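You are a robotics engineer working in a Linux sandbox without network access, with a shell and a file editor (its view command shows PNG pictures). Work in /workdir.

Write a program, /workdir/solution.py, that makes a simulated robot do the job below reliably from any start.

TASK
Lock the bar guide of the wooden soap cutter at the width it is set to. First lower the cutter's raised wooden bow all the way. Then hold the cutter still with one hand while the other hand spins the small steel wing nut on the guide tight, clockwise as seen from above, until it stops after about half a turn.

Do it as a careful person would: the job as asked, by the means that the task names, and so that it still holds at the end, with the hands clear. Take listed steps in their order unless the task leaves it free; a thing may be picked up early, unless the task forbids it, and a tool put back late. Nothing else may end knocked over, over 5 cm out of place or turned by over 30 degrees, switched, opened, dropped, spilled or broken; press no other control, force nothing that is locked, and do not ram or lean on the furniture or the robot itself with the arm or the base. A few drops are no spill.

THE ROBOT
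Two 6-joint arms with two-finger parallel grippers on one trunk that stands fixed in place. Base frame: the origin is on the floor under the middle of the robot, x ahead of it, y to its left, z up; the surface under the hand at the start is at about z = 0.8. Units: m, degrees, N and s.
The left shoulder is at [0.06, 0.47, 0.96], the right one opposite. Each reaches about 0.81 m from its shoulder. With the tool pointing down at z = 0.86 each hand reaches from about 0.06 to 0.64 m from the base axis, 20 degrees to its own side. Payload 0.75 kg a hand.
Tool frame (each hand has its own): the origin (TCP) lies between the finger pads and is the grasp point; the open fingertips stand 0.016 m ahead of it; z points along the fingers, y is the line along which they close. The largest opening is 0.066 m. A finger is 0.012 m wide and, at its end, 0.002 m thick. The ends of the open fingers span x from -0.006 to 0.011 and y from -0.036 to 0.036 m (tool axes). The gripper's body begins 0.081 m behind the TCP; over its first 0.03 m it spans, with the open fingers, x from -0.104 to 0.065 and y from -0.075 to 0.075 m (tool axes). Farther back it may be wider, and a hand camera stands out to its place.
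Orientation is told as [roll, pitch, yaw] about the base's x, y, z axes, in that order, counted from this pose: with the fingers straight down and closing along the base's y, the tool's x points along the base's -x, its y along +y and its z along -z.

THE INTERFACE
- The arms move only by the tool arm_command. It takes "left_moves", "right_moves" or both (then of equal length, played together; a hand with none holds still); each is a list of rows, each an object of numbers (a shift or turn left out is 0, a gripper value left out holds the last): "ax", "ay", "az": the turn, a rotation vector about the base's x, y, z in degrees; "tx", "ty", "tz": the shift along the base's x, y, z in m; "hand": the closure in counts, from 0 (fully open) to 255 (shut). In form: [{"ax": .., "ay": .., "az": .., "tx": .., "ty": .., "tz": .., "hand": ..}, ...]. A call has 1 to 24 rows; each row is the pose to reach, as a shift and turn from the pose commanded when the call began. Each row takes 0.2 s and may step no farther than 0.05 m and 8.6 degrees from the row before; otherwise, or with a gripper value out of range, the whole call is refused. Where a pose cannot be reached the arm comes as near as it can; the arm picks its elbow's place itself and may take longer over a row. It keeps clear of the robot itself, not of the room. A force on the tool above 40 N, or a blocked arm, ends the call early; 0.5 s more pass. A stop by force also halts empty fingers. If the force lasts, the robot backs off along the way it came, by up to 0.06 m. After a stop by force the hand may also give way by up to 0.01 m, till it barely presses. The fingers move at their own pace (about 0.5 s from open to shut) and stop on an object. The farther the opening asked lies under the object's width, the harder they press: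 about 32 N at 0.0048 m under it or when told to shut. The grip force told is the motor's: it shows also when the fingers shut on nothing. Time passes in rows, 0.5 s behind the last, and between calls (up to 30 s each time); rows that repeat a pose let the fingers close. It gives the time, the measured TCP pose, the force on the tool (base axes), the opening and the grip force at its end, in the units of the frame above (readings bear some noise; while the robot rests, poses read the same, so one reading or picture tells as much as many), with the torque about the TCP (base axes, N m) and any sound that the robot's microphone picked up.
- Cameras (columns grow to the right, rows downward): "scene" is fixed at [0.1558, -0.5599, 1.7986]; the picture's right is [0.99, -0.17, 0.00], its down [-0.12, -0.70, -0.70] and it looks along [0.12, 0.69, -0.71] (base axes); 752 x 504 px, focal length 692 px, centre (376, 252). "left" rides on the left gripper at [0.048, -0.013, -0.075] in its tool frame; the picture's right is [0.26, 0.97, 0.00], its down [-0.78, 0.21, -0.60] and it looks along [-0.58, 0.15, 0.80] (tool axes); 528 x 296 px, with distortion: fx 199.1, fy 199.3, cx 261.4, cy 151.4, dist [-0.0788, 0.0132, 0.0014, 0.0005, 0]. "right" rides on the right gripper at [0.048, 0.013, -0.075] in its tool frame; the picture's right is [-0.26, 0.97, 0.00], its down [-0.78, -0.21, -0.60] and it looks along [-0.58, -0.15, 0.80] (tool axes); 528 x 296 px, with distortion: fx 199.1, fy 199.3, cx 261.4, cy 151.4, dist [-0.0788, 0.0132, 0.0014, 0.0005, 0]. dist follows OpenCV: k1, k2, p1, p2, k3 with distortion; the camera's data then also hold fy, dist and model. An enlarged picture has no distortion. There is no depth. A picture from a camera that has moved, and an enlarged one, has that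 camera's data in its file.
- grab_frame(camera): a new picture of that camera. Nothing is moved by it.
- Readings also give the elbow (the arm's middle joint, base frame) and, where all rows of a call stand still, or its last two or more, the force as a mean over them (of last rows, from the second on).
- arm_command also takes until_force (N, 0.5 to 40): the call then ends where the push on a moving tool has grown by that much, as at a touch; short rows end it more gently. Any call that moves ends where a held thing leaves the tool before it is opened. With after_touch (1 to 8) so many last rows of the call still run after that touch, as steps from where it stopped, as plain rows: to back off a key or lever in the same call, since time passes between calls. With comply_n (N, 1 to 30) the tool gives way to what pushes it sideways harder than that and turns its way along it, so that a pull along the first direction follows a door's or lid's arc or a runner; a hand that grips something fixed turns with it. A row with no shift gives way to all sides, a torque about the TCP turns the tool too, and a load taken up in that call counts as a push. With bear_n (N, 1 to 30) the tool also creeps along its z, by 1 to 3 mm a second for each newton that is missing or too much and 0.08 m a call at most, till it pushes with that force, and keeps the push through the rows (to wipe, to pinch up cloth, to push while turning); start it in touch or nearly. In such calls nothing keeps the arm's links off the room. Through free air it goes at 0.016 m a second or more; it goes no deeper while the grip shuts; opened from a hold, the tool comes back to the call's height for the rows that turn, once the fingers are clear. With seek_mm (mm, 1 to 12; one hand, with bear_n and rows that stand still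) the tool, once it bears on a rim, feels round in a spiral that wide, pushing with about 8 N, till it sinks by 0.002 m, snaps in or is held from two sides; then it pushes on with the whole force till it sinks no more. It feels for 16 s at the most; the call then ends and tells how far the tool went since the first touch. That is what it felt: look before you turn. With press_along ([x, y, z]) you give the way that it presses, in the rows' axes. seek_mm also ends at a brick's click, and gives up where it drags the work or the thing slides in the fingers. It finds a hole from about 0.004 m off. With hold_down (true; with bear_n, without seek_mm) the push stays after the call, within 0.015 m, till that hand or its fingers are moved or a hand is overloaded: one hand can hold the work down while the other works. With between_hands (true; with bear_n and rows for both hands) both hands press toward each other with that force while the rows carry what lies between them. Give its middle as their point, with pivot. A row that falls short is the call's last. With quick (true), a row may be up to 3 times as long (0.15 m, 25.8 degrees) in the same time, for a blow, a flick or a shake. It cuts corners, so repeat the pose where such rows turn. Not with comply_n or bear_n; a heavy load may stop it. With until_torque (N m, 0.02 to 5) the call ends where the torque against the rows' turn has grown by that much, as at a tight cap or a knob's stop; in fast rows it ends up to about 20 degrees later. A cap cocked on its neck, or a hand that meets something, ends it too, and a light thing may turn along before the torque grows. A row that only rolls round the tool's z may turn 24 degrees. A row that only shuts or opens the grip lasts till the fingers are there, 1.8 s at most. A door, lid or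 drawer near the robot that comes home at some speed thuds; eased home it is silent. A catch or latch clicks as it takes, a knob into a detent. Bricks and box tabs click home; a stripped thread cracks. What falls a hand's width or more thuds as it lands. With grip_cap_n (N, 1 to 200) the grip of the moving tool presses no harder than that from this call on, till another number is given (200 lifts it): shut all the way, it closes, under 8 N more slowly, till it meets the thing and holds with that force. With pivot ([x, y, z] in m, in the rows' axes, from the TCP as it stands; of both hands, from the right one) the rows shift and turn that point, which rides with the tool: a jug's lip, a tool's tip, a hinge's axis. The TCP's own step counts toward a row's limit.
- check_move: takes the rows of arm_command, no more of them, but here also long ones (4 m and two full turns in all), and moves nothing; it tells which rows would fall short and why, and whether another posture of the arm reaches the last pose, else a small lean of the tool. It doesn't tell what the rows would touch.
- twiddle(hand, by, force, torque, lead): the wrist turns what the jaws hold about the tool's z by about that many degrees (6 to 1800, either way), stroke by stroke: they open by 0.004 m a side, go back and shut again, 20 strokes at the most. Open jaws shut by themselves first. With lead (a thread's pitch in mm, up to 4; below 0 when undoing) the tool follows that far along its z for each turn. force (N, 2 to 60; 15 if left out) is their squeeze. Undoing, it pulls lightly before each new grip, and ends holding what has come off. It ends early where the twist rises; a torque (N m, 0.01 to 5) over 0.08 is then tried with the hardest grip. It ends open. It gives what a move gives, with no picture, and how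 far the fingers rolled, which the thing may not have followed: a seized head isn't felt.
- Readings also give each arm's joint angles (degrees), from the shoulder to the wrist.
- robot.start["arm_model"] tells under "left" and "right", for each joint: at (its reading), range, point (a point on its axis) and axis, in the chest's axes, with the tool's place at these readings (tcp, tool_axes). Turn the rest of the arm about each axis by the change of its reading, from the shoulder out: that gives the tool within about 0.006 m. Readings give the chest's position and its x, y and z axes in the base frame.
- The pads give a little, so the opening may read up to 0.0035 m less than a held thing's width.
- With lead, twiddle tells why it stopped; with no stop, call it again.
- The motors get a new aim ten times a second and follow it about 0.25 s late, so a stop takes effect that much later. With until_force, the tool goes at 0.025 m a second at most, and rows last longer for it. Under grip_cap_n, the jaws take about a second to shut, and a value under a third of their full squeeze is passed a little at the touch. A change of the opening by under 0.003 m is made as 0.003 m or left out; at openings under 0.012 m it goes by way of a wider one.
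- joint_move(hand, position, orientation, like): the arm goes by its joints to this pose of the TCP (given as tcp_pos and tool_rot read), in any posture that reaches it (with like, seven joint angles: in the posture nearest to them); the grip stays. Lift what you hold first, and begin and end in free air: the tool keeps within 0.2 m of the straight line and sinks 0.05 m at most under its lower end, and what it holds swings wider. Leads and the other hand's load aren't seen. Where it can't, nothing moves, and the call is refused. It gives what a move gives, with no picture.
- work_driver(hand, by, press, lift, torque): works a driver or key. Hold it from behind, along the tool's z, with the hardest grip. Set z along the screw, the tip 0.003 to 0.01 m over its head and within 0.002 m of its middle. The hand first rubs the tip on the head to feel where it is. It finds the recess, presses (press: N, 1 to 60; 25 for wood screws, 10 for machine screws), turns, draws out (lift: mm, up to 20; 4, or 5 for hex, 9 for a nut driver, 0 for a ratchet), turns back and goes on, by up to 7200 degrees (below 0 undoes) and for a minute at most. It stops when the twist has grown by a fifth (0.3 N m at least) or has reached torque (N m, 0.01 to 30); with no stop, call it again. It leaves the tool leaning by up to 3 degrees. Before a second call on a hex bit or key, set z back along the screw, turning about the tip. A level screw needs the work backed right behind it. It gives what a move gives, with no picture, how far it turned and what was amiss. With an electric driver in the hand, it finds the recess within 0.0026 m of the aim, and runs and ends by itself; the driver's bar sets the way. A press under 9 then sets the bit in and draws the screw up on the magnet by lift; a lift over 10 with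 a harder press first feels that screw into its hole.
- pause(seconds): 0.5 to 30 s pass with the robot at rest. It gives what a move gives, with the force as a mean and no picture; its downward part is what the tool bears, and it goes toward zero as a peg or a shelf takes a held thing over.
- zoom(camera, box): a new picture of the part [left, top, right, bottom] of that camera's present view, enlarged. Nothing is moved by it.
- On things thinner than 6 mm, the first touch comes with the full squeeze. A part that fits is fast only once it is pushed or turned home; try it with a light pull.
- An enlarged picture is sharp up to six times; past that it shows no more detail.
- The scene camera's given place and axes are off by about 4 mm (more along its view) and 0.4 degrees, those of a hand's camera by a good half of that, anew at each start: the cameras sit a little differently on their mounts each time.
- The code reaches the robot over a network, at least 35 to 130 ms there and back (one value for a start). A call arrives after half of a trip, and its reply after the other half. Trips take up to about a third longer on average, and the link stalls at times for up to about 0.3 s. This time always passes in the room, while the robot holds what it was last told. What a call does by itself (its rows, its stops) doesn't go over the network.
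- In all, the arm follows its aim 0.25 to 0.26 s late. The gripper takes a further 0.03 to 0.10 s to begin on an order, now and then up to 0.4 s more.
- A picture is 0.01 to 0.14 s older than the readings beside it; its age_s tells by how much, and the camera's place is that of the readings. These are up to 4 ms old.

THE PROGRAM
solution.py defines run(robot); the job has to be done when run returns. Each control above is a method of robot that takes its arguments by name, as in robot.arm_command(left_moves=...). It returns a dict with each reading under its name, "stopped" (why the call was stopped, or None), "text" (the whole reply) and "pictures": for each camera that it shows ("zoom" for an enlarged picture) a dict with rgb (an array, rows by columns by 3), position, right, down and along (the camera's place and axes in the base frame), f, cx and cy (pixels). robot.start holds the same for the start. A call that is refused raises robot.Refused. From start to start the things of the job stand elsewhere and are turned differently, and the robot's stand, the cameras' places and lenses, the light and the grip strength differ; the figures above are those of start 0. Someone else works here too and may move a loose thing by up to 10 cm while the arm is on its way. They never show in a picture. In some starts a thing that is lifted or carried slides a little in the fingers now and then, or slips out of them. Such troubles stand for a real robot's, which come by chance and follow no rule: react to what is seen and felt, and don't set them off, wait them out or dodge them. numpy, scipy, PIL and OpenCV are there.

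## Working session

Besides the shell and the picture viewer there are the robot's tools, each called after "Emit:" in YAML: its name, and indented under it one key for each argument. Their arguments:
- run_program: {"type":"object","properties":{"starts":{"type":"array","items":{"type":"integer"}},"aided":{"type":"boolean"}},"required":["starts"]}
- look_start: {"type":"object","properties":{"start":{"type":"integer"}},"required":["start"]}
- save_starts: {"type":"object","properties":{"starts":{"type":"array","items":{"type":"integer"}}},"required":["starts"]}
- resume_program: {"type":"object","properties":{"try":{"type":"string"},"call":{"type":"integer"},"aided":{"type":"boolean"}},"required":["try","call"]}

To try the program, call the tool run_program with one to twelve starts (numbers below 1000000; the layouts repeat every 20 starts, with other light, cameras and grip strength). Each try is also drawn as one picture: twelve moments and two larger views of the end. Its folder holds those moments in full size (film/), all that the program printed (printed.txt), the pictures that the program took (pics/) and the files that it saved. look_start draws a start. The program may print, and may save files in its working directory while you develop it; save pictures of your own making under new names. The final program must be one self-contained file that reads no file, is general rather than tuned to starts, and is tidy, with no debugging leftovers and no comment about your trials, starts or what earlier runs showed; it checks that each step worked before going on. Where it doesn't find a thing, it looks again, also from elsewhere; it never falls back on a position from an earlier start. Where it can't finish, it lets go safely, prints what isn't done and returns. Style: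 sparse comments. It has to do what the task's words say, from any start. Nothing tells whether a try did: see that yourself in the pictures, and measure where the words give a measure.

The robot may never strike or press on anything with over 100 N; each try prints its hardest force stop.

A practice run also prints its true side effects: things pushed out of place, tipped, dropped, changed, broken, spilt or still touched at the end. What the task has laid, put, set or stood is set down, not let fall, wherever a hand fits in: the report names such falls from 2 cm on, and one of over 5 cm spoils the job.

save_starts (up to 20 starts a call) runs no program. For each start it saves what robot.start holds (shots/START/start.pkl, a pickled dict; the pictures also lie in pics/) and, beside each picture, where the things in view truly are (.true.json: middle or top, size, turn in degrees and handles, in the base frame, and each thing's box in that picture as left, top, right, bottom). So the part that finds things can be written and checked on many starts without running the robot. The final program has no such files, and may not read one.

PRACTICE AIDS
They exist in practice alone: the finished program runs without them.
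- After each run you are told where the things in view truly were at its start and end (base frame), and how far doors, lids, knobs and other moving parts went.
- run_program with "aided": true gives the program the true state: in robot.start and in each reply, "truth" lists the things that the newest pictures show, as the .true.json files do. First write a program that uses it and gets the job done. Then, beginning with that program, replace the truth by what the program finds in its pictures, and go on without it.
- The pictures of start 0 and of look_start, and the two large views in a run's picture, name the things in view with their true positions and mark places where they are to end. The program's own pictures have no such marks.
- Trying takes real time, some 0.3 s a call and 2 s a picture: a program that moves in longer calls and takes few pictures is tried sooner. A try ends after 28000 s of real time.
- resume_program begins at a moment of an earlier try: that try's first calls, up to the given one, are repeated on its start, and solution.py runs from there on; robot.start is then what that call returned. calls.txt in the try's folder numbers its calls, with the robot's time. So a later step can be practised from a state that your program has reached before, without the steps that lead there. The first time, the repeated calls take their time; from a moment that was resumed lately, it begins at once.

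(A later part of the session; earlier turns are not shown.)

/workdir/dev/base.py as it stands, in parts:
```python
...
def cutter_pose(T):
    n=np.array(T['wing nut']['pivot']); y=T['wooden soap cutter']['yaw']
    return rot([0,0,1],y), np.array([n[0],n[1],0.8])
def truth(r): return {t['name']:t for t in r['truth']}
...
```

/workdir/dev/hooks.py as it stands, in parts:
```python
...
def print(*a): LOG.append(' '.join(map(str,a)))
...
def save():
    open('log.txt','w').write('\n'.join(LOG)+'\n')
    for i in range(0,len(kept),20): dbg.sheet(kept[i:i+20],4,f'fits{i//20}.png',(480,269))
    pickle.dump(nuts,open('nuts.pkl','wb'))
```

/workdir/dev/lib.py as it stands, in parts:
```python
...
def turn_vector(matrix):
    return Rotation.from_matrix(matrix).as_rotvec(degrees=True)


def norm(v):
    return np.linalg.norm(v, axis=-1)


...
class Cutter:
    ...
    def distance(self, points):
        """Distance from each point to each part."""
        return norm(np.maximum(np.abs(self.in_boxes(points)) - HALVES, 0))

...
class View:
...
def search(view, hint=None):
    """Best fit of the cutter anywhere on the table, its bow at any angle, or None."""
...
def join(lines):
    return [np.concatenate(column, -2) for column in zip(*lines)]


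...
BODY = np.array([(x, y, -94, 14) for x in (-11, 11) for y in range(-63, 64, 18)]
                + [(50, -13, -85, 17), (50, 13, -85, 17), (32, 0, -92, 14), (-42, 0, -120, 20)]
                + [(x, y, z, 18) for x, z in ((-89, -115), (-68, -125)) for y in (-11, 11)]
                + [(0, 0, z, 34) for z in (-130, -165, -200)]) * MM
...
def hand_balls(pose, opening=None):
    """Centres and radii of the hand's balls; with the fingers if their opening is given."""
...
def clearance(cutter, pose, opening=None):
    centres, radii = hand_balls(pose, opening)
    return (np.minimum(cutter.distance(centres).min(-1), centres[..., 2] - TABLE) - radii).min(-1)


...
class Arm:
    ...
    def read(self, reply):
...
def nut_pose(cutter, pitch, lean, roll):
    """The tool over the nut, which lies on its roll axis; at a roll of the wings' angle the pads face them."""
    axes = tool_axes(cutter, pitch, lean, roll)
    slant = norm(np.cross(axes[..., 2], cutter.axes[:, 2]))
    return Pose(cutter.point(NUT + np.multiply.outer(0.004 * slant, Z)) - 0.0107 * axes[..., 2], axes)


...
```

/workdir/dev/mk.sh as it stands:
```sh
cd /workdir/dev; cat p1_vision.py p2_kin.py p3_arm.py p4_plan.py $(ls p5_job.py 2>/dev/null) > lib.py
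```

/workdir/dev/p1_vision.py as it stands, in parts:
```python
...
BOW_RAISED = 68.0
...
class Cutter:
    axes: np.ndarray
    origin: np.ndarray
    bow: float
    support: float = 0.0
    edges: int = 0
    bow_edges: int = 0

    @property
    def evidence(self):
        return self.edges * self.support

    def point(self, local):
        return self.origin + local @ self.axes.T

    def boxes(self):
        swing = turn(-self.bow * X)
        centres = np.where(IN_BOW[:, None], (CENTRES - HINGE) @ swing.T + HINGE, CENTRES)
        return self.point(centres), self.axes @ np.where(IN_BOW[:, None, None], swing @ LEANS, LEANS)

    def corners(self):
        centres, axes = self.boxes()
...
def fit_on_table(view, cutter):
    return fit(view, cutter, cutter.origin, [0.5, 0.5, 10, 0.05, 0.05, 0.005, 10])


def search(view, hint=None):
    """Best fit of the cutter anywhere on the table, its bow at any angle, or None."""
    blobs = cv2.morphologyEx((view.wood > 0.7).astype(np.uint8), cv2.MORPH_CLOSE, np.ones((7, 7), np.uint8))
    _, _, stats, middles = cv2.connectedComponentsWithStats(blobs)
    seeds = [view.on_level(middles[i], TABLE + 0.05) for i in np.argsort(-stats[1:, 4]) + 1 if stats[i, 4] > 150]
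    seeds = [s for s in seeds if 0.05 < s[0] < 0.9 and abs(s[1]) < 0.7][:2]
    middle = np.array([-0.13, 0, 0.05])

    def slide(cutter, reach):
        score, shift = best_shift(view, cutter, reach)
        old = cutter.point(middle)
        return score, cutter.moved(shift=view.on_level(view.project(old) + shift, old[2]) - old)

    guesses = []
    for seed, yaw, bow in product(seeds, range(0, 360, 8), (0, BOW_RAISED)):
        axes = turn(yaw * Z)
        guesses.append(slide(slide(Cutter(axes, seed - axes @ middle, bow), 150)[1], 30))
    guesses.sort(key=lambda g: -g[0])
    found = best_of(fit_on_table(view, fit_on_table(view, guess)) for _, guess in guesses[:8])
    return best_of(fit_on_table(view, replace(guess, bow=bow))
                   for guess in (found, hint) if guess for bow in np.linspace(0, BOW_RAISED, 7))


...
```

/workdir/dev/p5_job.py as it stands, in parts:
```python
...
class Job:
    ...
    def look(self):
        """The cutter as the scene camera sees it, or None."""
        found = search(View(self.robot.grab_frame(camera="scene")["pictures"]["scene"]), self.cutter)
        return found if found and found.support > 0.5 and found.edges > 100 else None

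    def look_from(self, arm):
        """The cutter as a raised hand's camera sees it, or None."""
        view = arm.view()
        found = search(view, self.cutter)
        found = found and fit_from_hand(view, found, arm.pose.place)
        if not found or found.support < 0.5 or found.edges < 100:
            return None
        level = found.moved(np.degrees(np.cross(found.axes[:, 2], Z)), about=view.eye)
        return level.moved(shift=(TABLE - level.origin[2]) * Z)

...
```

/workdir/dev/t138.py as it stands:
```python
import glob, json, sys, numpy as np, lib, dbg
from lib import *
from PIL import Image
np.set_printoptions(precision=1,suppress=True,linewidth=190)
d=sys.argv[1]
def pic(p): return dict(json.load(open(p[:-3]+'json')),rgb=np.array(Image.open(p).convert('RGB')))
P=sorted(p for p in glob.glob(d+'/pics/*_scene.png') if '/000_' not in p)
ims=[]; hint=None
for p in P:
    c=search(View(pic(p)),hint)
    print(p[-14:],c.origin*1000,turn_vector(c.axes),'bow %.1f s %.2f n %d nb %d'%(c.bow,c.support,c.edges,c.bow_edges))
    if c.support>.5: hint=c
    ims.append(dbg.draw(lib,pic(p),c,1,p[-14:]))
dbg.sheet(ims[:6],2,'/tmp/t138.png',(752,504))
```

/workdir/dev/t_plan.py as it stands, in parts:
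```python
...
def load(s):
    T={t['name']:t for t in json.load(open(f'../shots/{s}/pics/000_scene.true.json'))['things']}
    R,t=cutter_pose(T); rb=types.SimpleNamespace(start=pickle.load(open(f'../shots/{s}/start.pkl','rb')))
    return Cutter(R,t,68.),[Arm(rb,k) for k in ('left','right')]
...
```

Emit:
resume_program:
  try: "022_start139"
  call: 82

```text
start 139: the program ran to its end; ended at 127 s after 0 calls; force stops 0; side effects: soap cutter is still touched; cutter wing nut is still touched; picture: runs/027_start139/film.png
truly, at the start (base frame, m): cutter bow middle [0.28, -0.052, 0.948], turned to 68.0 degrees (shut 0.0, open 68.0); wooden soap cutter middle [0.398, -0.144, 0.858], turned 81.0 degrees; wing nut middle [0.414, 0.014, 0.854], turned to 180.0 degrees (shut 0.0, open 360.0)
truly, at the end (base frame, m): cutter bow middle [0.403, -0.072, 0.922], turned to 1.8 degrees (shut 0.0, open 68.0); wooden soap cutter middle [0.398, -0.145, 0.858], turned 81.0 degrees; wing nut middle [0.416, 0.013, 0.854], turned to 111.0 degrees (shut 0.0, open 360.0); plastic funnel jug middle [0.741, -0.083, 0.86], turned 2.0 degrees; kraft paper sheet middle [0.786, 0.056, 0.8], its own corners [[0.561, 0.434, 0.8], [0.551, -0.316, 0.8], [1.011, -0.323, 0.8], [1.021, 0.427, 0.8]], 100% lying open; silicone loaf mould middle [0.598, -0.563, 0.835], turned -89.0 degrees; glass measuring cup middle [0.707, -0.38, 0.839], turned -15.0 degrees
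truly, parts that move: cutter bow turns from 0 (shut) to 68 (open) degrees: 68 at the start, -0 to 68 on the way, 1.8 at the end; wing nut turns from 0 (shut) to 360 (open) degrees: 180 at the start, 111 to 180 on the way, 111 at the end
time: 127.3
left_tcp_pos: [0.4089, 0.0082, 0.8742]
left_tool_rot: [12.8, -6.3, -118.3]
left_wrist_force: [-6.3, 9.2, -2.7]
left_torque: [-0.37, -0.16, 0.02]
left_grip_width: 0.0104
left_grasp_force: 10.2
left_joint angles: [52.8, 40.6, 0.0, 65.0, 0.3, 60.0, -65.0]
left_elbow: [0.2049, 0.2781, 1.149]
right_tcp_pos: [0.3092, -0.2925, 0.9021]
right_tool_rot: [-0.2, -14.2, 77.2]
right_wrist_force: [-0.4, -0.6, 4.7]
right_torque: [-0.18, -0.07, -0.02]
right_grip_width: 0.016
right_grasp_force: 20.0
right_joint angles: [28.6, -6.9, 0.0, 131.2, 14.4, 46.9, -57.7]
right_elbow: [0.0799, -0.4589, 1.265]
left joints allow a turn about the tool's z of: [110.0, -240.0]
chest position: [-0.0003, -0.0001, 0.9601]
chest axes: [[1.0, 0.0, 0.0002], [0.0, 1.0, 0.0], [-0.0002, 0.0, 1.0]]
stopped in row 17 (left hand): the torque grew by the amount asked; the commanded pose is now the measured one
```

Emit:
resume_program:
  try: "022_start139"
  call: 106

```text
start 139: the program ran to its end; ended at 157 s after 0 calls; force stops 0; side effects: soap cutter is still touched; cutter wing nut is still touched; picture: runs/028_start139/film.png
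truly, at the start (base frame, m): cutter bow middle [0.28, -0.052, 0.948], turned to 68.0 degrees (shut 0.0, open 68.0); wooden soap cutter middle [0.398, -0.144, 0.858], turned 81.0 degrees; wing nut middle [0.414, 0.014, 0.854], turned to 180.0 degrees (shut 0.0, open 360.0)
truly, at the end (base frame, m): cutter bow middle [0.405, -0.072, 0.92], turned to 0.9 degrees (shut 0.0, open 68.0); wooden soap cutter middle [0.399, -0.145, 0.858], turned 80.0 degrees; wing nut middle [0.416, 0.013, 0.854], turned to 111.1 degrees (shut 0.0, open 360.0); plastic funnel jug middle [0.741, -0.083, 0.86], turned 2.0 degrees; kraft paper sheet middle [0.786, 0.056, 0.8], its own corners [[0.561, 0.434, 0.8], [0.551, -0.316, 0.8], [1.011, -0.323, 0.8], [1.021, 0.427, 0.8]], 100% lying open; silicone loaf mould middle [0.598, -0.563, 0.835], turned -89.0 degrees; glass measuring cup middle [0.707, -0.38, 0.839], turned -15.0 degrees
truly, parts that move: cutter bow turns from 0 (shut) to 68 (open) degrees: 68 at the start, -0 to 68 on the way, 0.9 at the end; wing nut turns from 0 (shut) to 360 (open) degrees: 180 at the start, 111 to 180 on the way, 111.1 at the end
time: 157.2
left_tcp_pos: [0.4112, 0.0095, 0.8732]
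left_tool_rot: [-10.6, 13.5, 76.9]
left_wrist_force: [-15.3, 20.7, 0.3]
left_mean force: [-14.1, 18.22, 0.53]
left_torque: [-0.36, -0.19, 0.07]
left_grip_width: 0.0104
left_grasp_force: 15.4
left_joint angles: [51.3, 39.2, 0.0, 68.4, 4.7, 55.8, 127.3]
left_elbow: [0.207, 0.2859, 1.155]
right_tcp_pos: [0.3092, -0.2925, 0.9021]
right_tool_rot: [-0.2, -14.3, 77.2]
right_wrist_force: [-0.9, -0.3, 1.2]
right_mean force: [-0.68, -0.72, 1.97]
right_torque: [-0.02, 0.11, -0.02]
right_grip_width: 0.016
right_grasp_force: 19.5
right_joint angles: [28.6, -6.9, 0.0, 131.3, 14.5, 46.8, -57.7]
right_elbow: [0.08, -0.4591, 1.2651]
left joints allow a turn about the tool's z of: [300.0, -40.0]
chest position: [-0.0002, -0.0001, 0.9601]
chest axes: [[1.0, 0.0, 0.0001], [0.0, 1.0, 0.0], [-0.0001, 0.0, 1.0]]
```

Emit:
resume_program:
  try: "022_start139"
  call: 108

```text
start 139: the program ran to its end; ended at 170 s after 0 calls; force stops 0; side effects: soap cutter is still touched; cutter wing nut is still touched; picture: runs/029_start139/film.png
truly, at the start (base frame, m): cutter bow middle [0.28, -0.052, 0.948], turned to 68.0 degrees (shut 0.0, open 68.0); wooden soap cutter middle [0.398, -0.144, 0.858], turned 81.0 degrees; wing nut middle [0.414, 0.014, 0.854], turned to 180.0 degrees (shut 0.0, open 360.0)
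truly, at the end (base frame, m): cutter bow middle [0.415, -0.078, 0.92], turned to 0.3 degrees (shut 0.0, open 68.0); wooden soap cutter middle [0.405, -0.15, 0.858], turned 78.0 degrees; wing nut middle [0.429, 0.007, 0.854], turned to -0.0 degrees (shut 0.0, open 360.0); kraft paper sheet middle [0.786, 0.056, 0.8], its own corners [[0.561, 0.434, 0.8], [0.551, -0.316, 0.8], [1.011, -0.323, 0.8], [1.021, 0.427, 0.8]], 100% lying open; silicone loaf mould middle [0.598, -0.563, 0.835], turned -89.0 degrees; glass measuring cup middle [0.707, -0.38, 0.839], turned -15.0 degrees
truly, parts that move: cutter bow turns from 0 (shut) to 68 (open) degrees: 68 at the start, 0.3 to 68 on the way, 0.3 at the end; wing nut turns from 0 (shut) to 360 (open) degrees: 180 at the start, -0 to 180 on the way, -0 at the end
time: 169.6
left_tcp_pos: [0.4159, 0.0137, 0.8693]
left_tool_rot: [9.6, -16.8, -88.7]
left_wrist_force: [-4.3, 10.6, 3.5]
left_torque: [-0.24, 0.03, 0.27]
left_grip_width: 0.0096
left_grasp_force: 9.1
left_joint angles: [51.2, 37.9, 0.0, 72.1, 3.0, 51.0, -37.6]
left_elbow: [0.2049, 0.2901, 1.16]
right_tcp_pos: [0.3094, -0.2938, 0.9018]
right_tool_rot: [0.0, -14.3, 76.2]
right_wrist_force: [-2.1, -3.2, 3.3]
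right_torque: [-0.01, -0.33, -0.33]
right_grip_width: 0.016
right_grasp_force: 20.6
right_joint angles: [28.4, -6.9, 0.0, 131.4, 14.5, 46.9, -57.0]
right_elbow: [0.0799, -0.4589, 1.265]
left joints allow a turn about the tool's z of: [130.0, -210.0]
chest position: [-0.0004, 0.0001, 0.9601]
chest axes: [[1.0, 0.0, 0.0003], [0.0, 1.0, -0.0002], [-0.0003, 0.0002, 1.0]]
```

```bash
cd /workdir; cp dev/final_v1.py solution.py
```

```text
(no output)
```

```bash
cd /workdir/runs; ls 027_start139 027_start139/film 029_start139/film; ls 027_start139/pics
```

```text
027_start139:
calls.txt
film
film.png
printed.txt
solution.py

027_start139/film:
00_119s.png
01_119s.png
02_119s.png
03_127s.png
04_127s.png
05_127s.png
06_127s.png
07_127s.png
08_127s.png
09_127s.png
10_127s.png
11_127s.png

029_start139/film:
00_154s.png
01_154s.png
02_154s.png
03_167s.png
04_167s.png
05_167s.png
06_167s.png
07_167s.png
08_167s.png
09_170s.png
10_170s.png
11_170s.pngls: cannot access '027_start139/pics': No such file or directory
```

View /workdir/runs/027_start139/film.png

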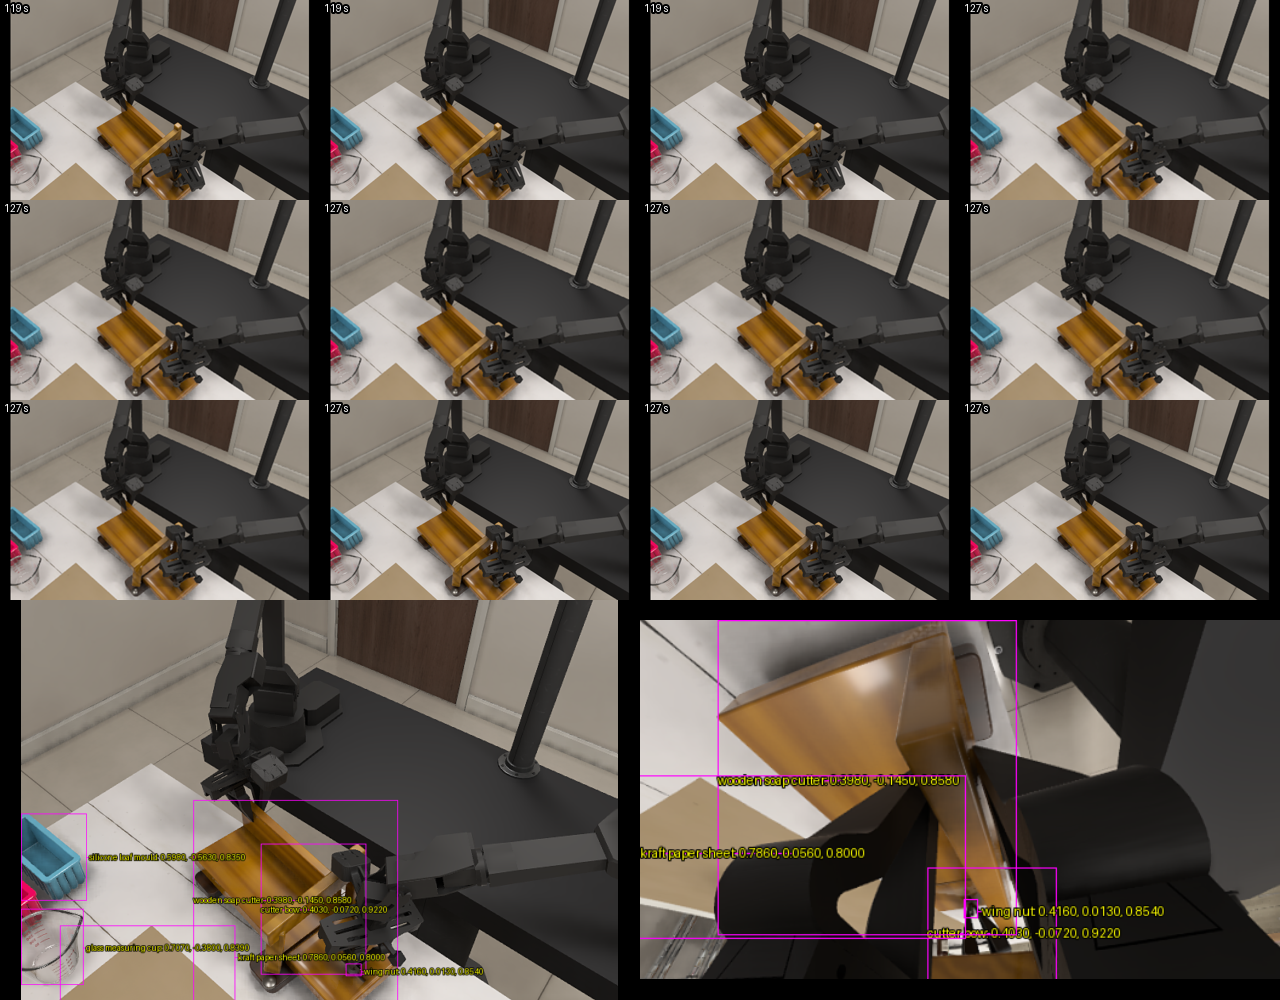

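```bash
cd /workdir/runs; python - <<'E'
from PIL import Image
a=Image.open('027_start139/film/11_127s.png'); print(a.size)
b=Image.open('029_start139/film/03_167s.png')
W,H=a.size
box=(int(W*.4),int(H*.5),int(W*.8),int(H))
o=Image.new('RGB',(1600,670))
o.paste(a.crop(box).resize((800,670),Image.LANCZOS),(0,0)); o.paste(b.crop(box).resize((800,670),Image.LANCZOS),(800,0)); o.save('/tmp/c139.png')
E
cd /workdir/dev; python - <<'E'
import numpy as np, lib
from lib import *
np.set_printoptions(precision=1,suppress=True,linewidth=190)
for st in ((-9,12),(-9,16),(-9,20),(0,12),(0,0),(0,6),(-15,12),(9,12)):
    c=Cutter(np.eye(3),np.array([0,0,.8]),0.)
    rolls=np.arange(0,360,5.)
    p=nut_pose(c,st[0]+0*rolls,st[1]+0*rolls,rolls)
    cl=clearance(c,p)*1000
    cen,rad=hand_balls(p); d=c.distance(cen)-rad[:,None]
    i=np.unravel_index(d.argmin(),d.shape)
    print(st,cl.min().round(1),'roll',rolls[i[0]],'ball',BODY[i[1]]*1000,'part',i[2])
E
grep -h "plan nut" ../runs/*/log.txt | sort | uniq -c
```

```text
(640, 400)
(-9, 12) 12.6 roll 160.0 ball [ -89.  -11. -115.   18.] part 7
(-9, 16) 22.5 roll 160.0 ball [ -89.  -11. -115.   18.] part 7
(-9, 20) 32.3 roll 150.0 ball [ -89.   11. -115.   18.] part 7
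(0, 12) 23.5 roll 260.0 ball [-11. -63. -94.  14.] part 8
(0, 0) -2.5 roll 100.0 ball [-11.  63. -94.  14.] part 8
(0, 6) 10.5 roll 260.0 ball [-11. -63. -94.  14.] part 8
(-15, 12) 6.8 roll 155.0 ball [ -89.   11. -115.   18.] part 7
(9, 12) 23.0 roll 85.0 ball [ 11.  63. -94.  14.] part 8
      1 plan nut (np.float64(-1.6415583171133328), array([15., 26.]))
      1 plan nut (np.float64(-2.0593633758969645), array([15., 26.]))
      1 plan nut (np.float64(-3.700013238222912), array([15., 28.]))
      1 plan nut (np.float64(0.7447245348267586), array([15., 24.]))
      1 plan nut (np.float64(10.117587755503504), array([-12.,  14.]))
      1 plan nut (np.float64(12.292549630426693), array([ 6., 14.]))
      1 plan nut (np.float64(12.425330496853839), array([-9., 12.]))
      1 plan nut (np.float64(14.0), array([-9., 12.]))
      1 plan nut (np.float64(14.886927891291412), array([-6., 10.]))
      3 plan nut (np.float64(15.266873708001008), array([ 6., 12.]))
      1 plan nut (np.float64(15.908456040354055), array([ 6., 10.]))
      1 plan nut (np.float64(16.064899927214483), array([ 6., 10.]))
      1 plan nut (np.float64(16.67047696824752), array([-6., 10.]))
      1 plan nut (np.float64(18.87850961652008), array([3., 8.]))
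      4 plan nut (np.float64(19.164797003745974), array([3., 8.]))
     18 plan nut (np.float64(19.6), array([0., 8.]))
      1 plan nut (np.float64(6.829632630800361), array([12., 18.]))
      1 plan nut (np.float64(6.972256505540095), array([12., 18.]))
      1 plan nut (np.float64(7.355677559606466), array([12., 18.]))
      1 plan nut (np.float64(7.3593105216696095), array([12., 18.]))
      1 plan nut (np.float64(9.999111287601057), array([-12.,  14.]))
```

View /tmp/c139.png

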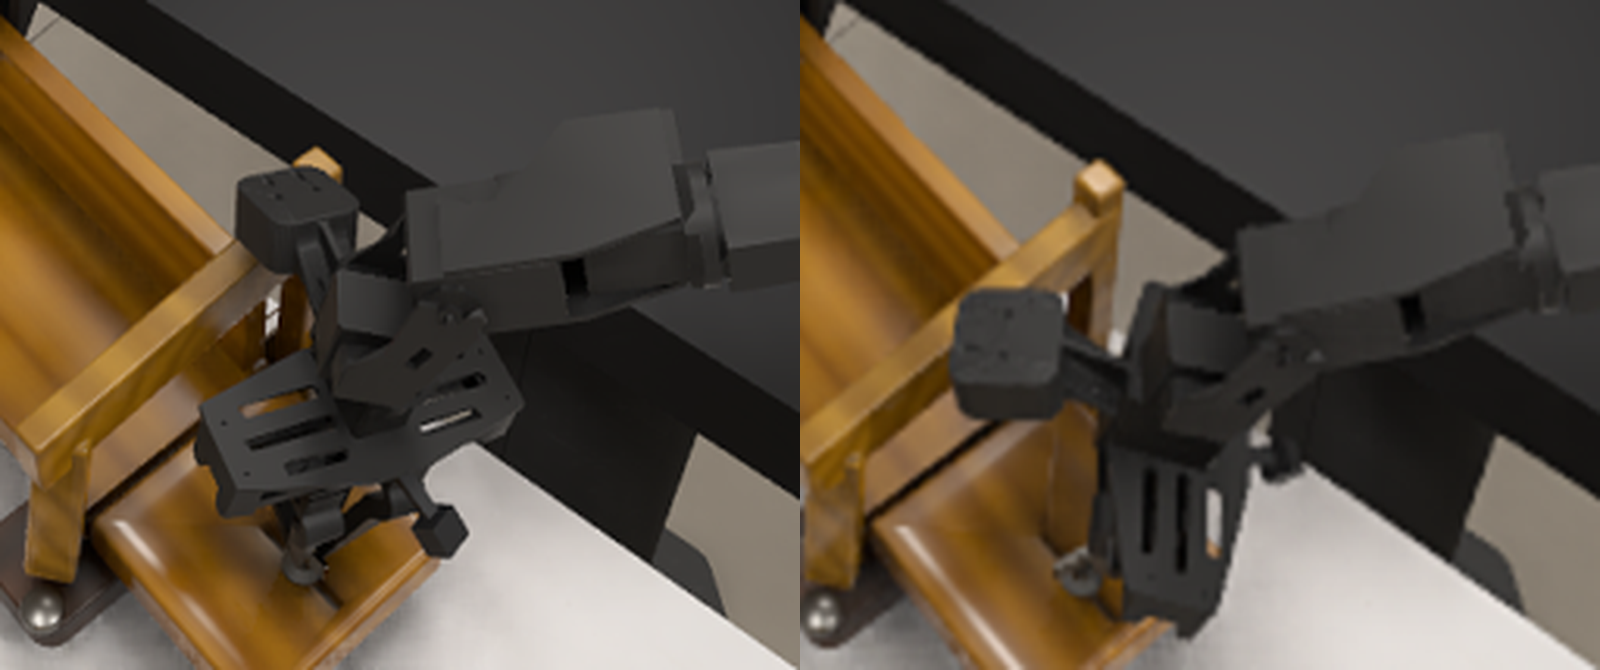

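```bash
cd /workdir; cat > solution.py <<'E'
import sys; sys.path.insert(0,'/workdir/dev')
import numpy as np, lib, base
from scipy.spatial.transform import Rotation
def run(robot):
    r = robot.start
    R = Rotation.from_euler("xyz", r["left_tool_rot"], degrees=True).as_matrix() @ lib.DOWN
    for i in range(14):
        rows=[dict(zip(("ax","ay","az"),map(float,R[:,2]*a))) for a in (5.9,11.8)]
        r = robot.arm_command(left_moves=rows)
        T = base.truth(r) if r.get("truth") else {}
        g=lambda n,k: T.get(n,{}).get(k)
        print(i, r["left_joint angles"][6], r["left_tcp_pos"], r["left_wrist_force"], r["left_torque"], r["left_grip_width"], "| nut", g("wing nut","now"), g("wing nut","centre"), "bow", g("cutter bow","now"), r["right_torque"])
E
```

```text
(no output)
```

Emit:
resume_program:
  try: "022_start139"
  call: 106
  aided: true

```text
start 139: the program ran to its end; ended at 175 s after 14 calls; force stops 0; side effects: soap cutter is still touched; cutter wing nut is still touched; picture: runs/030_start139/film.png
truly, at the start (base frame, m): cutter bow middle [0.28, -0.052, 0.948], turned to 68.0 degrees (shut 0.0, open 68.0); wooden soap cutter middle [0.398, -0.144, 0.858], turned 81.0 degrees; wing nut middle [0.414, 0.014, 0.854], turned to 180.0 degrees (shut 0.0, open 360.0)
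truly, at the end (base frame, m): cutter bow middle [0.414, -0.076, 0.919], turned to 0.1 degrees (shut 0.0, open 68.0); wooden soap cutter middle [0.404, -0.149, 0.858], turned 79.0 degrees; wing nut middle [0.427, 0.008, 0.854], turned to -0.0 degrees (shut 0.0, open 360.0); kraft paper sheet middle [0.786, 0.056, 0.8], its own corners [[0.561, 0.434, 0.8], [0.551, -0.316, 0.8], [1.011, -0.323, 0.8], [1.021, 0.427, 0.8]], 100% lying open; silicone loaf mould middle [0.598, -0.563, 0.835], turned -89.0 degrees; glass measuring cup middle [0.707, -0.38, 0.839], turned -15.0 degrees
truly, parts that move: cutter bow turns from 0 (shut) to 68 (open) degrees: 68 at the start, 0.1 to 68 on the way, 0.1 at the end; wing nut turns from 0 (shut) to 360 (open) degrees: 180 at the start, -0 to 180 on the way, -0 at the end
0 115.2 [0.4107, 0.0089, 0.8732] [-6.3, 7.6, 4.4] [0.18, 0.15, 0.02] 0.0104 | nut 107.0 [0.417, 0.013, 0.854] bow 0.8 [-0.06, 0.23, 0.02]
1 103.5 [0.4103, 0.009, 0.8731] [-12.5, 13.9, 0.2] [-0.19, -0.22, 0.04] 0.0104 | nut 93.4 [0.417, 0.013, 0.854] bow 0.8 [-0.17, -0.03, -0.02]
2 91.4 [0.4095, 0.0089, 0.8729] [-16.8, 18.7, 0.2] [-0.24, -0.19, 0.05] 0.01 | nut 79.4 [0.417, 0.013, 0.854] bow 0.8 [0.08, -0.19, -0.06]
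3 79.2 [0.4079, 0.0068, 0.8738] [-4.1, 2.4, 6.0] [0.45, 0.39, 0.01] 0.0056 | nut 63.5 [0.418, 0.012, 0.854] bow 0.5 [0.08, 0.1, -0.05]
4 67.3 [0.4081, 0.0077, 0.8736] [-10.3, 11.2, 3.6] [0.01, -0.1, 0.07] 0.0056 | nut 51.1 [0.419, 0.012, 0.854] bow 0.4 [-0.05, -0.06, -0.18]
5 55.8 [0.408, 0.0091, 0.8734] [-20.0, 23.5, -0.7] [-0.17, -0.2, 0.14] 0.0056 | nut 39.6 [0.42, 0.012, 0.854] bow 0.4 [-0.03, -0.18, -0.14]
6 43.7 [0.4085, 0.0103, 0.8733] [-19.4, 23.0, 0.8] [-0.14, -0.22, 0.12] 0.0052 | nut 28.0 [0.42, 0.011, 0.854] bow 0.4 [-0.01, -0.16, -0.18]
7 31.7 [0.4102, 0.0111, 0.8728] [-11.2, 15.1, 3.9] [0.3, 0.17, 0.09] 0.0048 | nut 16.1 [0.422, 0.01, 0.854] bow 0.3 [-0.04, -0.03, -0.25]
8 20.4 [0.4116, 0.0122, 0.8727] [-15.1, 20.0, 2.1] [0.11, -0.08, 0.09] 0.0044 | nut 4.7 [0.423, 0.01, 0.854] bow 0.3 [0.06, -0.16, -0.27]
9 9.0 [0.4123, 0.0121, 0.8727] [-17.8, 24.4, 0.8] [-0.12, -0.26, 0.19] 0.0052 | nut -0.0 [0.424, 0.01, 0.854] bow 0.3 [0.11, -0.13, -0.3]
10 -2.4 [0.4121, 0.0122, 0.8726] [-17.2, 23.4, -0.1] [-0.27, -0.29, 0.23] 0.0064 | nut -0.0 [0.424, 0.01, 0.854] bow 0.2 [0.02, -0.17, -0.24]
11 -14.2 [0.4124, 0.0124, 0.8724] [-13.5, 17.5, 1.9] [0.12, -0.01, 0.21] 0.0076 | nut -0.0 [0.425, 0.009, 0.854] bow 0.2 [-0.02, -0.08, -0.25]
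12 -25.3 [0.4127, 0.0131, 0.8722] [-14.7, 20.5, 1.5] [-0.17, 0.14, 0.22] 0.0088 | nut -0.0 [0.426, 0.009, 0.854] bow 0.1 [0.03, -0.1, -0.28]
13 -37.0 [0.4138, 0.0141, 0.8719] [-9.6, 15.6, 4.2] [0.1, 0.28, 0.14] 0.0104 | nut -0.0 [0.427, 0.008, 0.854] bow 0.1 [0.06, -0.08, -0.35]
```

```bash
cd /workdir; cp dev/final_v1.py solution.py
```

```text
(no output)
```

Emit:
save_starts:
  starts: [300,301,302,303,304,305,306,307,308,309,310,311,312,313,314,315,316,317,318,319]

```text
shots/300: start.pkl, pics/000_scene.true.json, pics/000_right.true.json, pics/000_left.true.json
shots/301: start.pkl, pics/000_scene.true.json, pics/000_right.true.json, pics/000_left.true.json
shots/302: start.pkl, pics/000_scene.true.json, pics/000_right.true.json, pics/000_left.true.json
shots/303: start.pkl, pics/000_scene.true.json, pics/000_right.true.json, pics/000_left.true.json
shots/304: start.pkl, pics/000_scene.true.json, pics/000_right.true.json, pics/000_left.true.json
shots/305: start.pkl, pics/000_scene.true.json, pics/000_right.true.json, pics/000_left.true.json
shots/306: start.pkl, pics/000_scene.true.json, pics/000_right.true.json, pics/000_left.true.json
shots/307: start.pkl, pics/000_scene.true.json, pics/000_right.true.json, pics/000_left.true.json
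shots/308: start.pkl, pics/000_scene.true.json, pics/000_right.true.json, pics/000_left.true.json
shots/309: start.pkl, pics/000_scene.true.json, pics/000_right.true.json, pics/000_left.true.json
shots/310: start.pkl, pics/000_scene.true.json, pics/000_right.true.json, pics/000_left.true.json
shots/311: start.pkl, pics/000_scene.true.json, pics/000_right.true.json, pics/000_left.true.json
shots/312: start.pkl, pics/000_scene.true.json, pics/000_right.true.json, pics/000_left.true.json
shots/313: start.pkl, pics/000_scene.true.json, pics/000_right.true.json, pics/000_left.true.json
shots/314: start.pkl, pics/000_scene.true.json, pics/000_right.true.json, pics/000_left.true.json
shots/315: start.pkl, pics/000_scene.true.json, pics/000_right.true.json, pics/000_left.true.json
shots/316: start.pkl, pics/000_scene.true.json, pics/000_right.true.json, pics/000_left.true.json
shots/317: start.pkl, pics/000_scene.true.json, pics/000_right.true.json, pics/000_left.true.json
shots/318: start.pkl, pics/000_scene.true.json, pics/000_right.true.json, pics/000_left.true.json
shots/319: start.pkl, pics/000_scene.true.json, pics/000_right.true.json, pics/000_left.true.json
```

Emit:
save_starts:
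  starts: [320,321,322,323,324,325,326,327,328,329,330,331,332,333,334,335,336,337,338,339]

```text
shots/320: start.pkl, pics/000_scene.true.json, pics/000_right.true.json, pics/000_left.true.json
shots/321: start.pkl, pics/000_scene.true.json, pics/000_right.true.json, pics/000_left.true.json
shots/322: start.pkl, pics/000_scene.true.json, pics/000_right.true.json, pics/000_left.true.json
shots/323: start.pkl, pics/000_scene.true.json, pics/000_right.true.json, pics/000_left.true.json
shots/324: start.pkl, pics/000_scene.true.json, pics/000_right.true.json, pics/000_left.true.json
shots/325: start.pkl, pics/000_scene.true.json, pics/000_right.true.json, pics/000_left.true.json
shots/326: start.pkl, pics/000_scene.true.json, pics/000_right.true.json, pics/000_left.true.json
shots/327: start.pkl, pics/000_scene.true.json, pics/000_right.true.json, pics/000_left.true.json
shots/328: start.pkl, pics/000_scene.true.json, pics/000_right.true.json, pics/000_left.true.json
shots/329: start.pkl, pics/000_scene.true.json, pics/000_right.true.json, pics/000_left.true.json
shots/330: start.pkl, pics/000_scene.true.json, pics/000_right.true.json, pics/000_left.true.json
shots/331: start.pkl, pics/000_scene.true.json, pics/000_right.true.json, pics/000_left.true.json
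shots/332: start.pkl, pics/000_scene.true.json, pics/000_right.true.json, pics/000_left.true.json
shots/333: start.pkl, pics/000_scene.true.json, pics/000_right.true.json, pics/000_left.true.json
shots/334: start.pkl, pics/000_scene.true.json, pics/000_right.true.json, pics/000_left.true.json
shots/335: start.pkl, pics/000_scene.true.json, pics/000_right.true.json, pics/000_left.true.json
shots/336: start.pkl, pics/000_scene.true.json, pics/000_right.true.json, pics/000_left.true.json
shots/337: start.pkl, pics/000_scene.true.json, pics/000_right.true.json, pics/000_left.true.json
shots/338: start.pkl, pics/000_scene.true.json, pics/000_right.true.json, pics/000_left.true.json
shots/339: start.pkl, pics/000_scene.true.json, pics/000_right.true.json, pics/000_left.true.json
```

Emit:
save_starts:
  starts: [340,341,342,343,344,345,346,347,348,349,350,351,352,353,354,355,356,357,358,359]

```text
shots/340: start.pkl, pics/000_scene.true.json, pics/000_right.true.json, pics/000_left.true.json
shots/341: start.pkl, pics/000_scene.true.json, pics/000_right.true.json, pics/000_left.true.json
shots/342: start.pkl, pics/000_scene.true.json, pics/000_right.true.json, pics/000_left.true.json
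shots/343: start.pkl, pics/000_scene.true.json, pics/000_right.true.json, pics/000_left.true.json
shots/344: start.pkl, pics/000_scene.true.json, pics/000_right.true.json, pics/000_left.true.json
shots/345: start.pkl, pics/000_scene.true.json, pics/000_right.true.json, pics/000_left.true.json
shots/346: start.pkl, pics/000_scene.true.json, pics/000_right.true.json, pics/000_left.true.json
shots/347: start.pkl, pics/000_scene.true.json, pics/000_right.true.json, pics/000_left.true.json
shots/348: start.pkl, pics/000_scene.true.json, pics/000_right.true.json, pics/000_left.true.json
shots/349: start.pkl, pics/000_scene.true.json, pics/000_right.true.json, pics/000_left.true.json
shots/350: start.pkl, pics/000_scene.true.json, pics/000_right.true.json, pics/000_left.true.json
shots/351: start.pkl, pics/000_scene.true.json, pics/000_right.true.json, pics/000_left.true.json
shots/352: start.pkl, pics/000_scene.true.json, pics/000_right.true.json, pics/000_left.true.json
shots/353: start.pkl, pics/000_scene.true.json, pics/000_right.true.json, pics/000_left.true.json
shots/354: start.pkl, pics/000_scene.true.json, pics/000_right.true.json, pics/000_left.true.json
shots/355: start.pkl, pics/000_scene.true.json, pics/000_right.true.json, pics/000_left.true.json
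shots/356: start.pkl, pics/000_scene.true.json, pics/000_right.true.json, pics/000_left.true.json
shots/357: start.pkl, pics/000_scene.true.json, pics/000_right.true.json, pics/000_left.true.json
shots/358: start.pkl, pics/000_scene.true.json, pics/000_right.true.json, pics/000_left.true.json
shots/359: start.pkl, pics/000_scene.true.json, pics/000_right.true.json, pics/000_left.true.json
```

Emit:
save_starts:
  starts: [360,361,362,363,364,365,366,367,368,369,370,371,372,373,374,375,376,377,378,379]

```text
shots/360: start.pkl, pics/000_scene.true.json, pics/000_right.true.json, pics/000_left.true.json
shots/361: start.pkl, pics/000_scene.true.json, pics/000_right.true.json, pics/000_left.true.json
shots/362: start.pkl, pics/000_scene.true.json, pics/000_right.true.json, pics/000_left.true.json
shots/363: start.pkl, pics/000_scene.true.json, pics/000_right.true.json, pics/000_left.true.json
shots/364: start.pkl, pics/000_scene.true.json, pics/000_right.true.json, pics/000_left.true.json
shots/365: start.pkl, pics/000_scene.true.json, pics/000_right.true.json, pics/000_left.true.json
shots/366: start.pkl, pics/000_scene.true.json, pics/000_right.true.json, pics/000_left.true.json
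shots/367: start.pkl, pics/000_scene.true.json, pics/000_right.true.json, pics/000_left.true.json
shots/368: start.pkl, pics/000_scene.true.json, pics/000_right.true.json, pics/000_left.true.json
shots/369: start.pkl, pics/000_scene.true.json, pics/000_right.true.json, pics/000_left.true.json
shots/370: start.pkl, pics/000_scene.true.json, pics/000_right.true.json, pics/000_left.true.json
shots/371: start.pkl, pics/000_scene.true.json, pics/000_right.true.json, pics/000_left.true.json
shots/372: start.pkl, pics/000_scene.true.json, pics/000_right.true.json, pics/000_left.true.json
shots/373: start.pkl, pics/000_scene.true.json, pics/000_right.true.json, pics/000_left.true.json
shots/374: start.pkl, pics/000_scene.true.json, pics/000_right.true.json, pics/000_left.true.json
shots/375: start.pkl, pics/000_scene.true.json, pics/000_right.true.json, pics/000_left.true.json
shots/376: start.pkl, pics/000_scene.true.json, pics/000_right.true.json, pics/000_left.true.json
shots/377: start.pkl, pics/000_scene.true.json, pics/000_right.true.json, pics/000_left.true.json
shots/378: start.pkl, pics/000_scene.true.json, pics/000_right.true.json, pics/000_left.true.json
shots/379: start.pkl, pics/000_scene.true.json, pics/000_right.true.json, pics/000_left.true.json
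```

```bash
cd /workdir/dev; cat > t_all.py <<'E'
import os; os.environ['OMP_NUM_THREADS']='1'; os.environ['OPENBLAS_NUM_THREADS']='1'
import lib as M, time, sys, glob, pickle, json, numpy as np, cv2
from base import cutter_pose
from multiprocessing import Pool
cv2.setNumThreads(1)
def one(s):
    d=pickle.load(open(f'../shots/{s}/start.pkl','rb')); T={t['name']:t for t in json.load(open(f'../shots/{s}/pics/000_scene.true.json'))['things']}
    try: R,t=cutter_pose(T)
    except Exception as e: return s,None
    t0=time.time(); c=M.search(M.View(d["pictures"]["scene"]))
    if c is None: return s,(999,999,0,0,0,0)
    return s,(round(M.norm(c.origin-t)*1000,1),round(M.norm(M.turn_vector(c.axes@R.T)),1),round(c.bow,1),round(c.support,2),c.edges,round(time.time()-t0,1))
S=[int(a) for a in sys.argv[1:]] or sorted(int(os.path.basename(p)) for p in glob.glob('../shots/*'))
with Pool(2) as p: R=p.map(one,S,1)
ok=[r for s,r in R if r and r[0]<25 and r[1]<3 and abs(r[2]-68)<4 and r[3]>.5 and r[4]>100]
print(len(ok),'of',len(R),'min support',min(r[3] for r in ok),'mean time',np.mean([r[5] for r in ok]),'max',max(r[5] for r in ok))
for s,r in R:
    if r not in ok or r[3]<.6 or len(S)<20: print(s,r and [float(v) for v in r])
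E
python t_all.py
```

```text
159 of 160 min support 0.66 mean time 1.647169811320755 max 2.3
138 [228.5, 56.4, 55.2, 0.36, 63.0, 2.2]
```

```bash
cd /workdir/dev; mkdir -p bak023; cp p?_*.py bak023/; python - <<'E'
import re
s=open('p1_vision.py').read()
s=s.replace('''    def point(self, local):
''','''    @property
    def convincing(self):
        return self.support > 0.5 and self.edges > 100

    def point(self, local):
''',1)
s=s.replace('''    found = best_of(fit_on_table(view, fit_on_table(view, guess)) for _, guess in guesses[:8])
    return best_of(fit_on_table(view, replace(guess, bow=bow))
                   for guess in (found, hint) if guess for bow in np.linspace(0, BOW_RAISED, 7))
''','''    fits = []
    for _, guess in guesses:
        fits.append(fit_on_table(view, fit_on_table(view, guess)))
        if len(fits) >= 8 and best_of(fits).convincing:
            break
    return best_of(fit_on_table(view, replace(guess, bow=bow))
                   for guess in (best_of(fits), hint) if guess for bow in np.linspace(0, BOW_RAISED, 7))
''',1)
open('p1_vision.py','w').write(s)
s=open('p5_job.py').read()
s=s.replace("return found if found and found.support > 0.5 and found.edges > 100 else None","return found if found and found.convincing else None")
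s=s.replace("if not found or found.support < 0.5 or found.edges < 100:","if not (found and found.convincing):")
open('p5_job.py','w').write(s)
E
sh mk.sh; python t_all.py 138; time python t138.py ../runs/022_start138
```

```text
1 of 1 min support 0.76 mean time 4.1 max 4.1
138 [4.7, 0.5, 68.0, 0.76, 373.0, 4.1]
/006_scene.png [322.1 -59.2 803.3] [ -0.2   0.4 -95. ] bow 68.0 s 0.76 n 372 nb 125
/012_scene.png [322.1 -59.2 803.4] [ -0.2   0.4 -95. ] bow 68.1 s 0.75 n 369 nb 120
/028_scene.png [322.3 -59.  803.7] [ -0.2   0.4 -95. ] bow 67.9 s 0.76 n 375 nb 126
/035_scene.png [322.3 -59.1 803.6] [ -0.2   0.5 -95. ] bow 67.9 s 0.76 n 372 nb 124
/038_scene.png [322.2 -59.1 803.6] [ -0.2   0.5 -95. ] bow 67.9 s 0.76 n 374 nb 124
/041_scene.png [322.3 -59.  803.6] [ -0.2   0.5 -95. ] bow 67.8 s 0.76 n 375 nb 123
/084_scene.png [322.7 -58.  804.5] [ -0.1   0.6 -95.1] bow 0.5 s 0.73 n 375 nb 101
/086_scene.png [322.8 -57.9 804.5] [ -0.    0.6 -95.1] bow 0.6 s 0.71 n 361 nb 94
/088_scene.png [322.7 -58.4 803.9] [  0.    0.5 -95.1] bow 0.6 s 0.70 n 314 nb 89
/098_scene.png [322.8 -58.2 804.2] [ -0.    0.7 -94.8] bow 0.5 s 0.67 n 287 nb 89
/100_scene.png [323.1 -57.9 804.3] [  0.1   0.7 -94.8] bow 0.4 s 0.68 n 294 nb 92
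/139_scene.png [322.7 -57.9 804.7] [  0.1   0.7 -94.9] bow 0.4 s 0.74 n 379 nb 100
real	0m50.778s
user	0m50.883s
sys	0m0.064s
```

```bash
cd /workdir/runs; python - <<'E'
import glob,re
for f in sorted(glob.glob('*/log.txt')):
    L=open(f).read().split('\n')
    plan=[l for l in L if l.startswith('plan nut')]
    if not plan: continue
    st=re.search(r'array\(\[(.*)\]',plan[0]).group(1)
    hold=[re.search(r'array\(\[(.*)\]',l).group(1) for l in L if l.startswith('plan hold')]
    rows=[l for l in L if '/tighten' in l or '/hover' in l]
    bows=[float(m.group(1)) for l in rows if (m:=re.search(r'bow (-?[\d.]+)',l))]
    cs=[tuple(map(float,m.groups())) for l in rows if (m:=re.search(r'c \[(-?[\d.]+), (-?[\d.]+)\] (-?[\d.]+)',l))]
    ws=[re.search(r' w ([\d.]+)',l).group(1) for l in rows if 'stroke/' in l and float(re.search(r' w ([\d.]+)',l).group(1))<20]
    if bows: print(f[:12].ljust(13),st.ljust(11),hold[0].ljust(24) if hold else '','bow',min(bows),max(bows),'slide %.0f %.0f'%(1000*((cs[-1][0]-cs[0][0])**2+(cs[-1][1]-cs[0][1])**2)**.5,cs[-1][2]-cs[0][2]),' '.join(ws))
E
```

```text
014_start13/  0., 8.       -0.1,   0. , -15. ,   0.  bow -0.0 -0.0 slide 1 0 10.1 9.9 10.3 13.2
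014_start2/l  -12.,  14.   -0.1,   0. , -15. ,   0.  bow -0.0 -0.0 slide 1 0 9.9 9.9 10.5 15.0
014_start4/l  0., 8.       -0.1,   0. , -15. ,   0.  bow -0.0 -0.0 slide 0 0 9.9 12.0
014_start6/l  15., 28.     -0.1,   0. , -10. ,   0.  bow -0.0 -0.0 slide 2 0 13.8 16.1
015_start0/l  12., 18.     -0.1,   0. , -10. ,   0.  bow -0.0 -0.0 slide 5 0 11.3 8.4 11.3 15.3
015_start1/l  -6., 10.     -0.1,   0. , -15. ,   0.  bow -0.0 -0.0 slide 3 0 9.9 10.1 9.9 12.8
015_start10/  0., 8.       -0.1,   0. , -10. ,   0.  bow -0.0 -0.0 slide 1 0 9.9 12.1
015_start11/  0., 8.       -0.1,   0. , -15. ,   0.  bow -0.0 -0.0 slide 1 0 10.4 10.5 10.1 14.8
015_start3/l  15., 26.     -0.1,   0. , -10. ,   0.  bow -0.0 -0.0 slide 1 0 13.7 18.0
015_start5/l  0., 8.       -0.1,   0. , -10. ,   0.  bow -0.0 -0.0 slide 0 0 9.9 12.9
015_start8/l  0., 8.       -0.1,   0. , -15. ,   0.  bow -0.0 -0.0 slide 0 0 9.9 10.2 10.5 15.0
015_start9/l  0., 8.       -0.1,   0. , -15. ,   0.  bow -0.0 -0.0 slide 0 0 10.5 10.5 9.8 12.9
016_start12/   6., 12.     -0.1,   0. , -10. ,   0.  bow -0.0 -0.0 slide 1 1 10.2 12.4
016_start14/   6., 14.     -0.1,   0. , -10. ,   0.  bow -0.0 -0.0 slide 0 0 10.8 13.3
016_start15/  0., 8.       -0.1,   0. , -15. ,   0.  bow -0.0 -0.0 slide 0 0 10.3 12.2
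016_start16/  0., 8.       -0.1,   0. , -10. ,   0.  bow -0.0 -0.0 slide 0 0 10.2 16.2
016_start17/  0., 8.       -0.1,   0. , -15. ,   0.  bow -0.0 -0.0 slide 0 0 10.1 10.4 10.3 14.3
016_start18/  0., 8.       -0.1,   0. , -10. ,   0.  bow -0.0 -0.0 slide 0 0 9.6 9.4
016_start19/  -6., 10.     -0.1,   0. , -15. ,   0.  bow -0.0 -0.0 slide 1 -1 9.9 10.1 10.6 14.8 10.3 12.9
016_start23/  15., 24.     -0.1,   0. , -10. ,   0.  bow -0.0 -0.0 slide 2 0 12.9
016_start24/  0., 8.       -0.1,   0. , -20. ,   0.  bow -0.0 -0.0 slide 0 0 10.1 12.4
016_start26/  15., 26.     -0.1,   0. , -10. ,   0.  bow -0.0 -0.0 slide 1 1 13.4
017_start0/l  12., 18.     -0.1,   0. , -10. ,   0.  bow -0.0 -0.0 slide 1 0 11.8 13.9
017_start12/   6., 12.     -0.1,   0. , -10. ,   0.  bow -0.0 -0.0 slide 1 0 10.9 12.4
017_start2/l  -12.,  14.   -0.1,   0. , -15. ,   0.  bow -0.0 -0.0 slide 4 -1 10.5 10.2 10.8 13.8
017_start32/   6., 10.     -0.1,   0. , -10. ,   0.  bow -0.0 -0.0 slide 1 0 10.3 13.9
018_start25/  0., 8.       -0.1,   0. , -10. ,   0.  bow -0.0 -0.0 slide 1 0 9.9 9.9 9.9 12.2
018_start27/  3., 8.       -0.1,   0. , -10. ,   0.  bow -0.0 -0.0 slide 1 0 10.4 10.8
018_start29/  0., 8.       -0.1,   0. , -15. ,   0.  bow 0.0 0.0 slide 0 0 10.6 10.6 10.2 13.1
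018_start31/  0., 8.       -0.1,   0. , -15. ,   0.  bow -0.0 -0.0 slide 1 0 10.4 10.4 10.2 13.8
018_start34/  12., 18.     -0.1,   0. , -10. ,   0.  bow -0.0 -0.0 slide 1 1 11.5 15.1
020_start104  3., 8.       -0.1,   0. , -20. ,   0.  bow -0.0 -0.0 slide 0 0 10.5 14.1
020_start107  3., 8.       -0.1,   0. , -10. ,   0.  bow -0.0 -0.0 slide 0 0 10.1 10.8
020_start42/  -9., 12.     -0.1,   0. , -15. ,   0.  bow -0.0 -0.0 slide 1 -1 10.3 9.9 10.1 12.2
020_start44/  3., 8.       -0.1,   0. , -25. ,   0.  bow -0.0 -0.0 slide 0 0 10.1 12.1
020_start52/   6., 10.     -0.1,   0. , -15. ,   0.  bow -0.0 -0.0 slide 0 0 10.5 11.6
020_start56/  0., 8.       -0.1,   0. , -10. ,   0.  bow -0.0 -0.0 slide 0 0 10.1 14.0
021_start47/  3., 8.       -0.1,   0. , -10. ,   0.  bow -0.0 -0.0 slide 0 0 9.6 11.8
021_start49/  0., 8.       -0.1,   0. , -15. ,   0.  bow -0.0 -0.0 slide 1 -1 8.7 6.5 10.6 13.3
024_start139  -9., 12.     -0.1,   0. , -15. ,   0.  bow -0.0 -0.0 slide 3 -1 10.0 10.0 10.4 12.4
```

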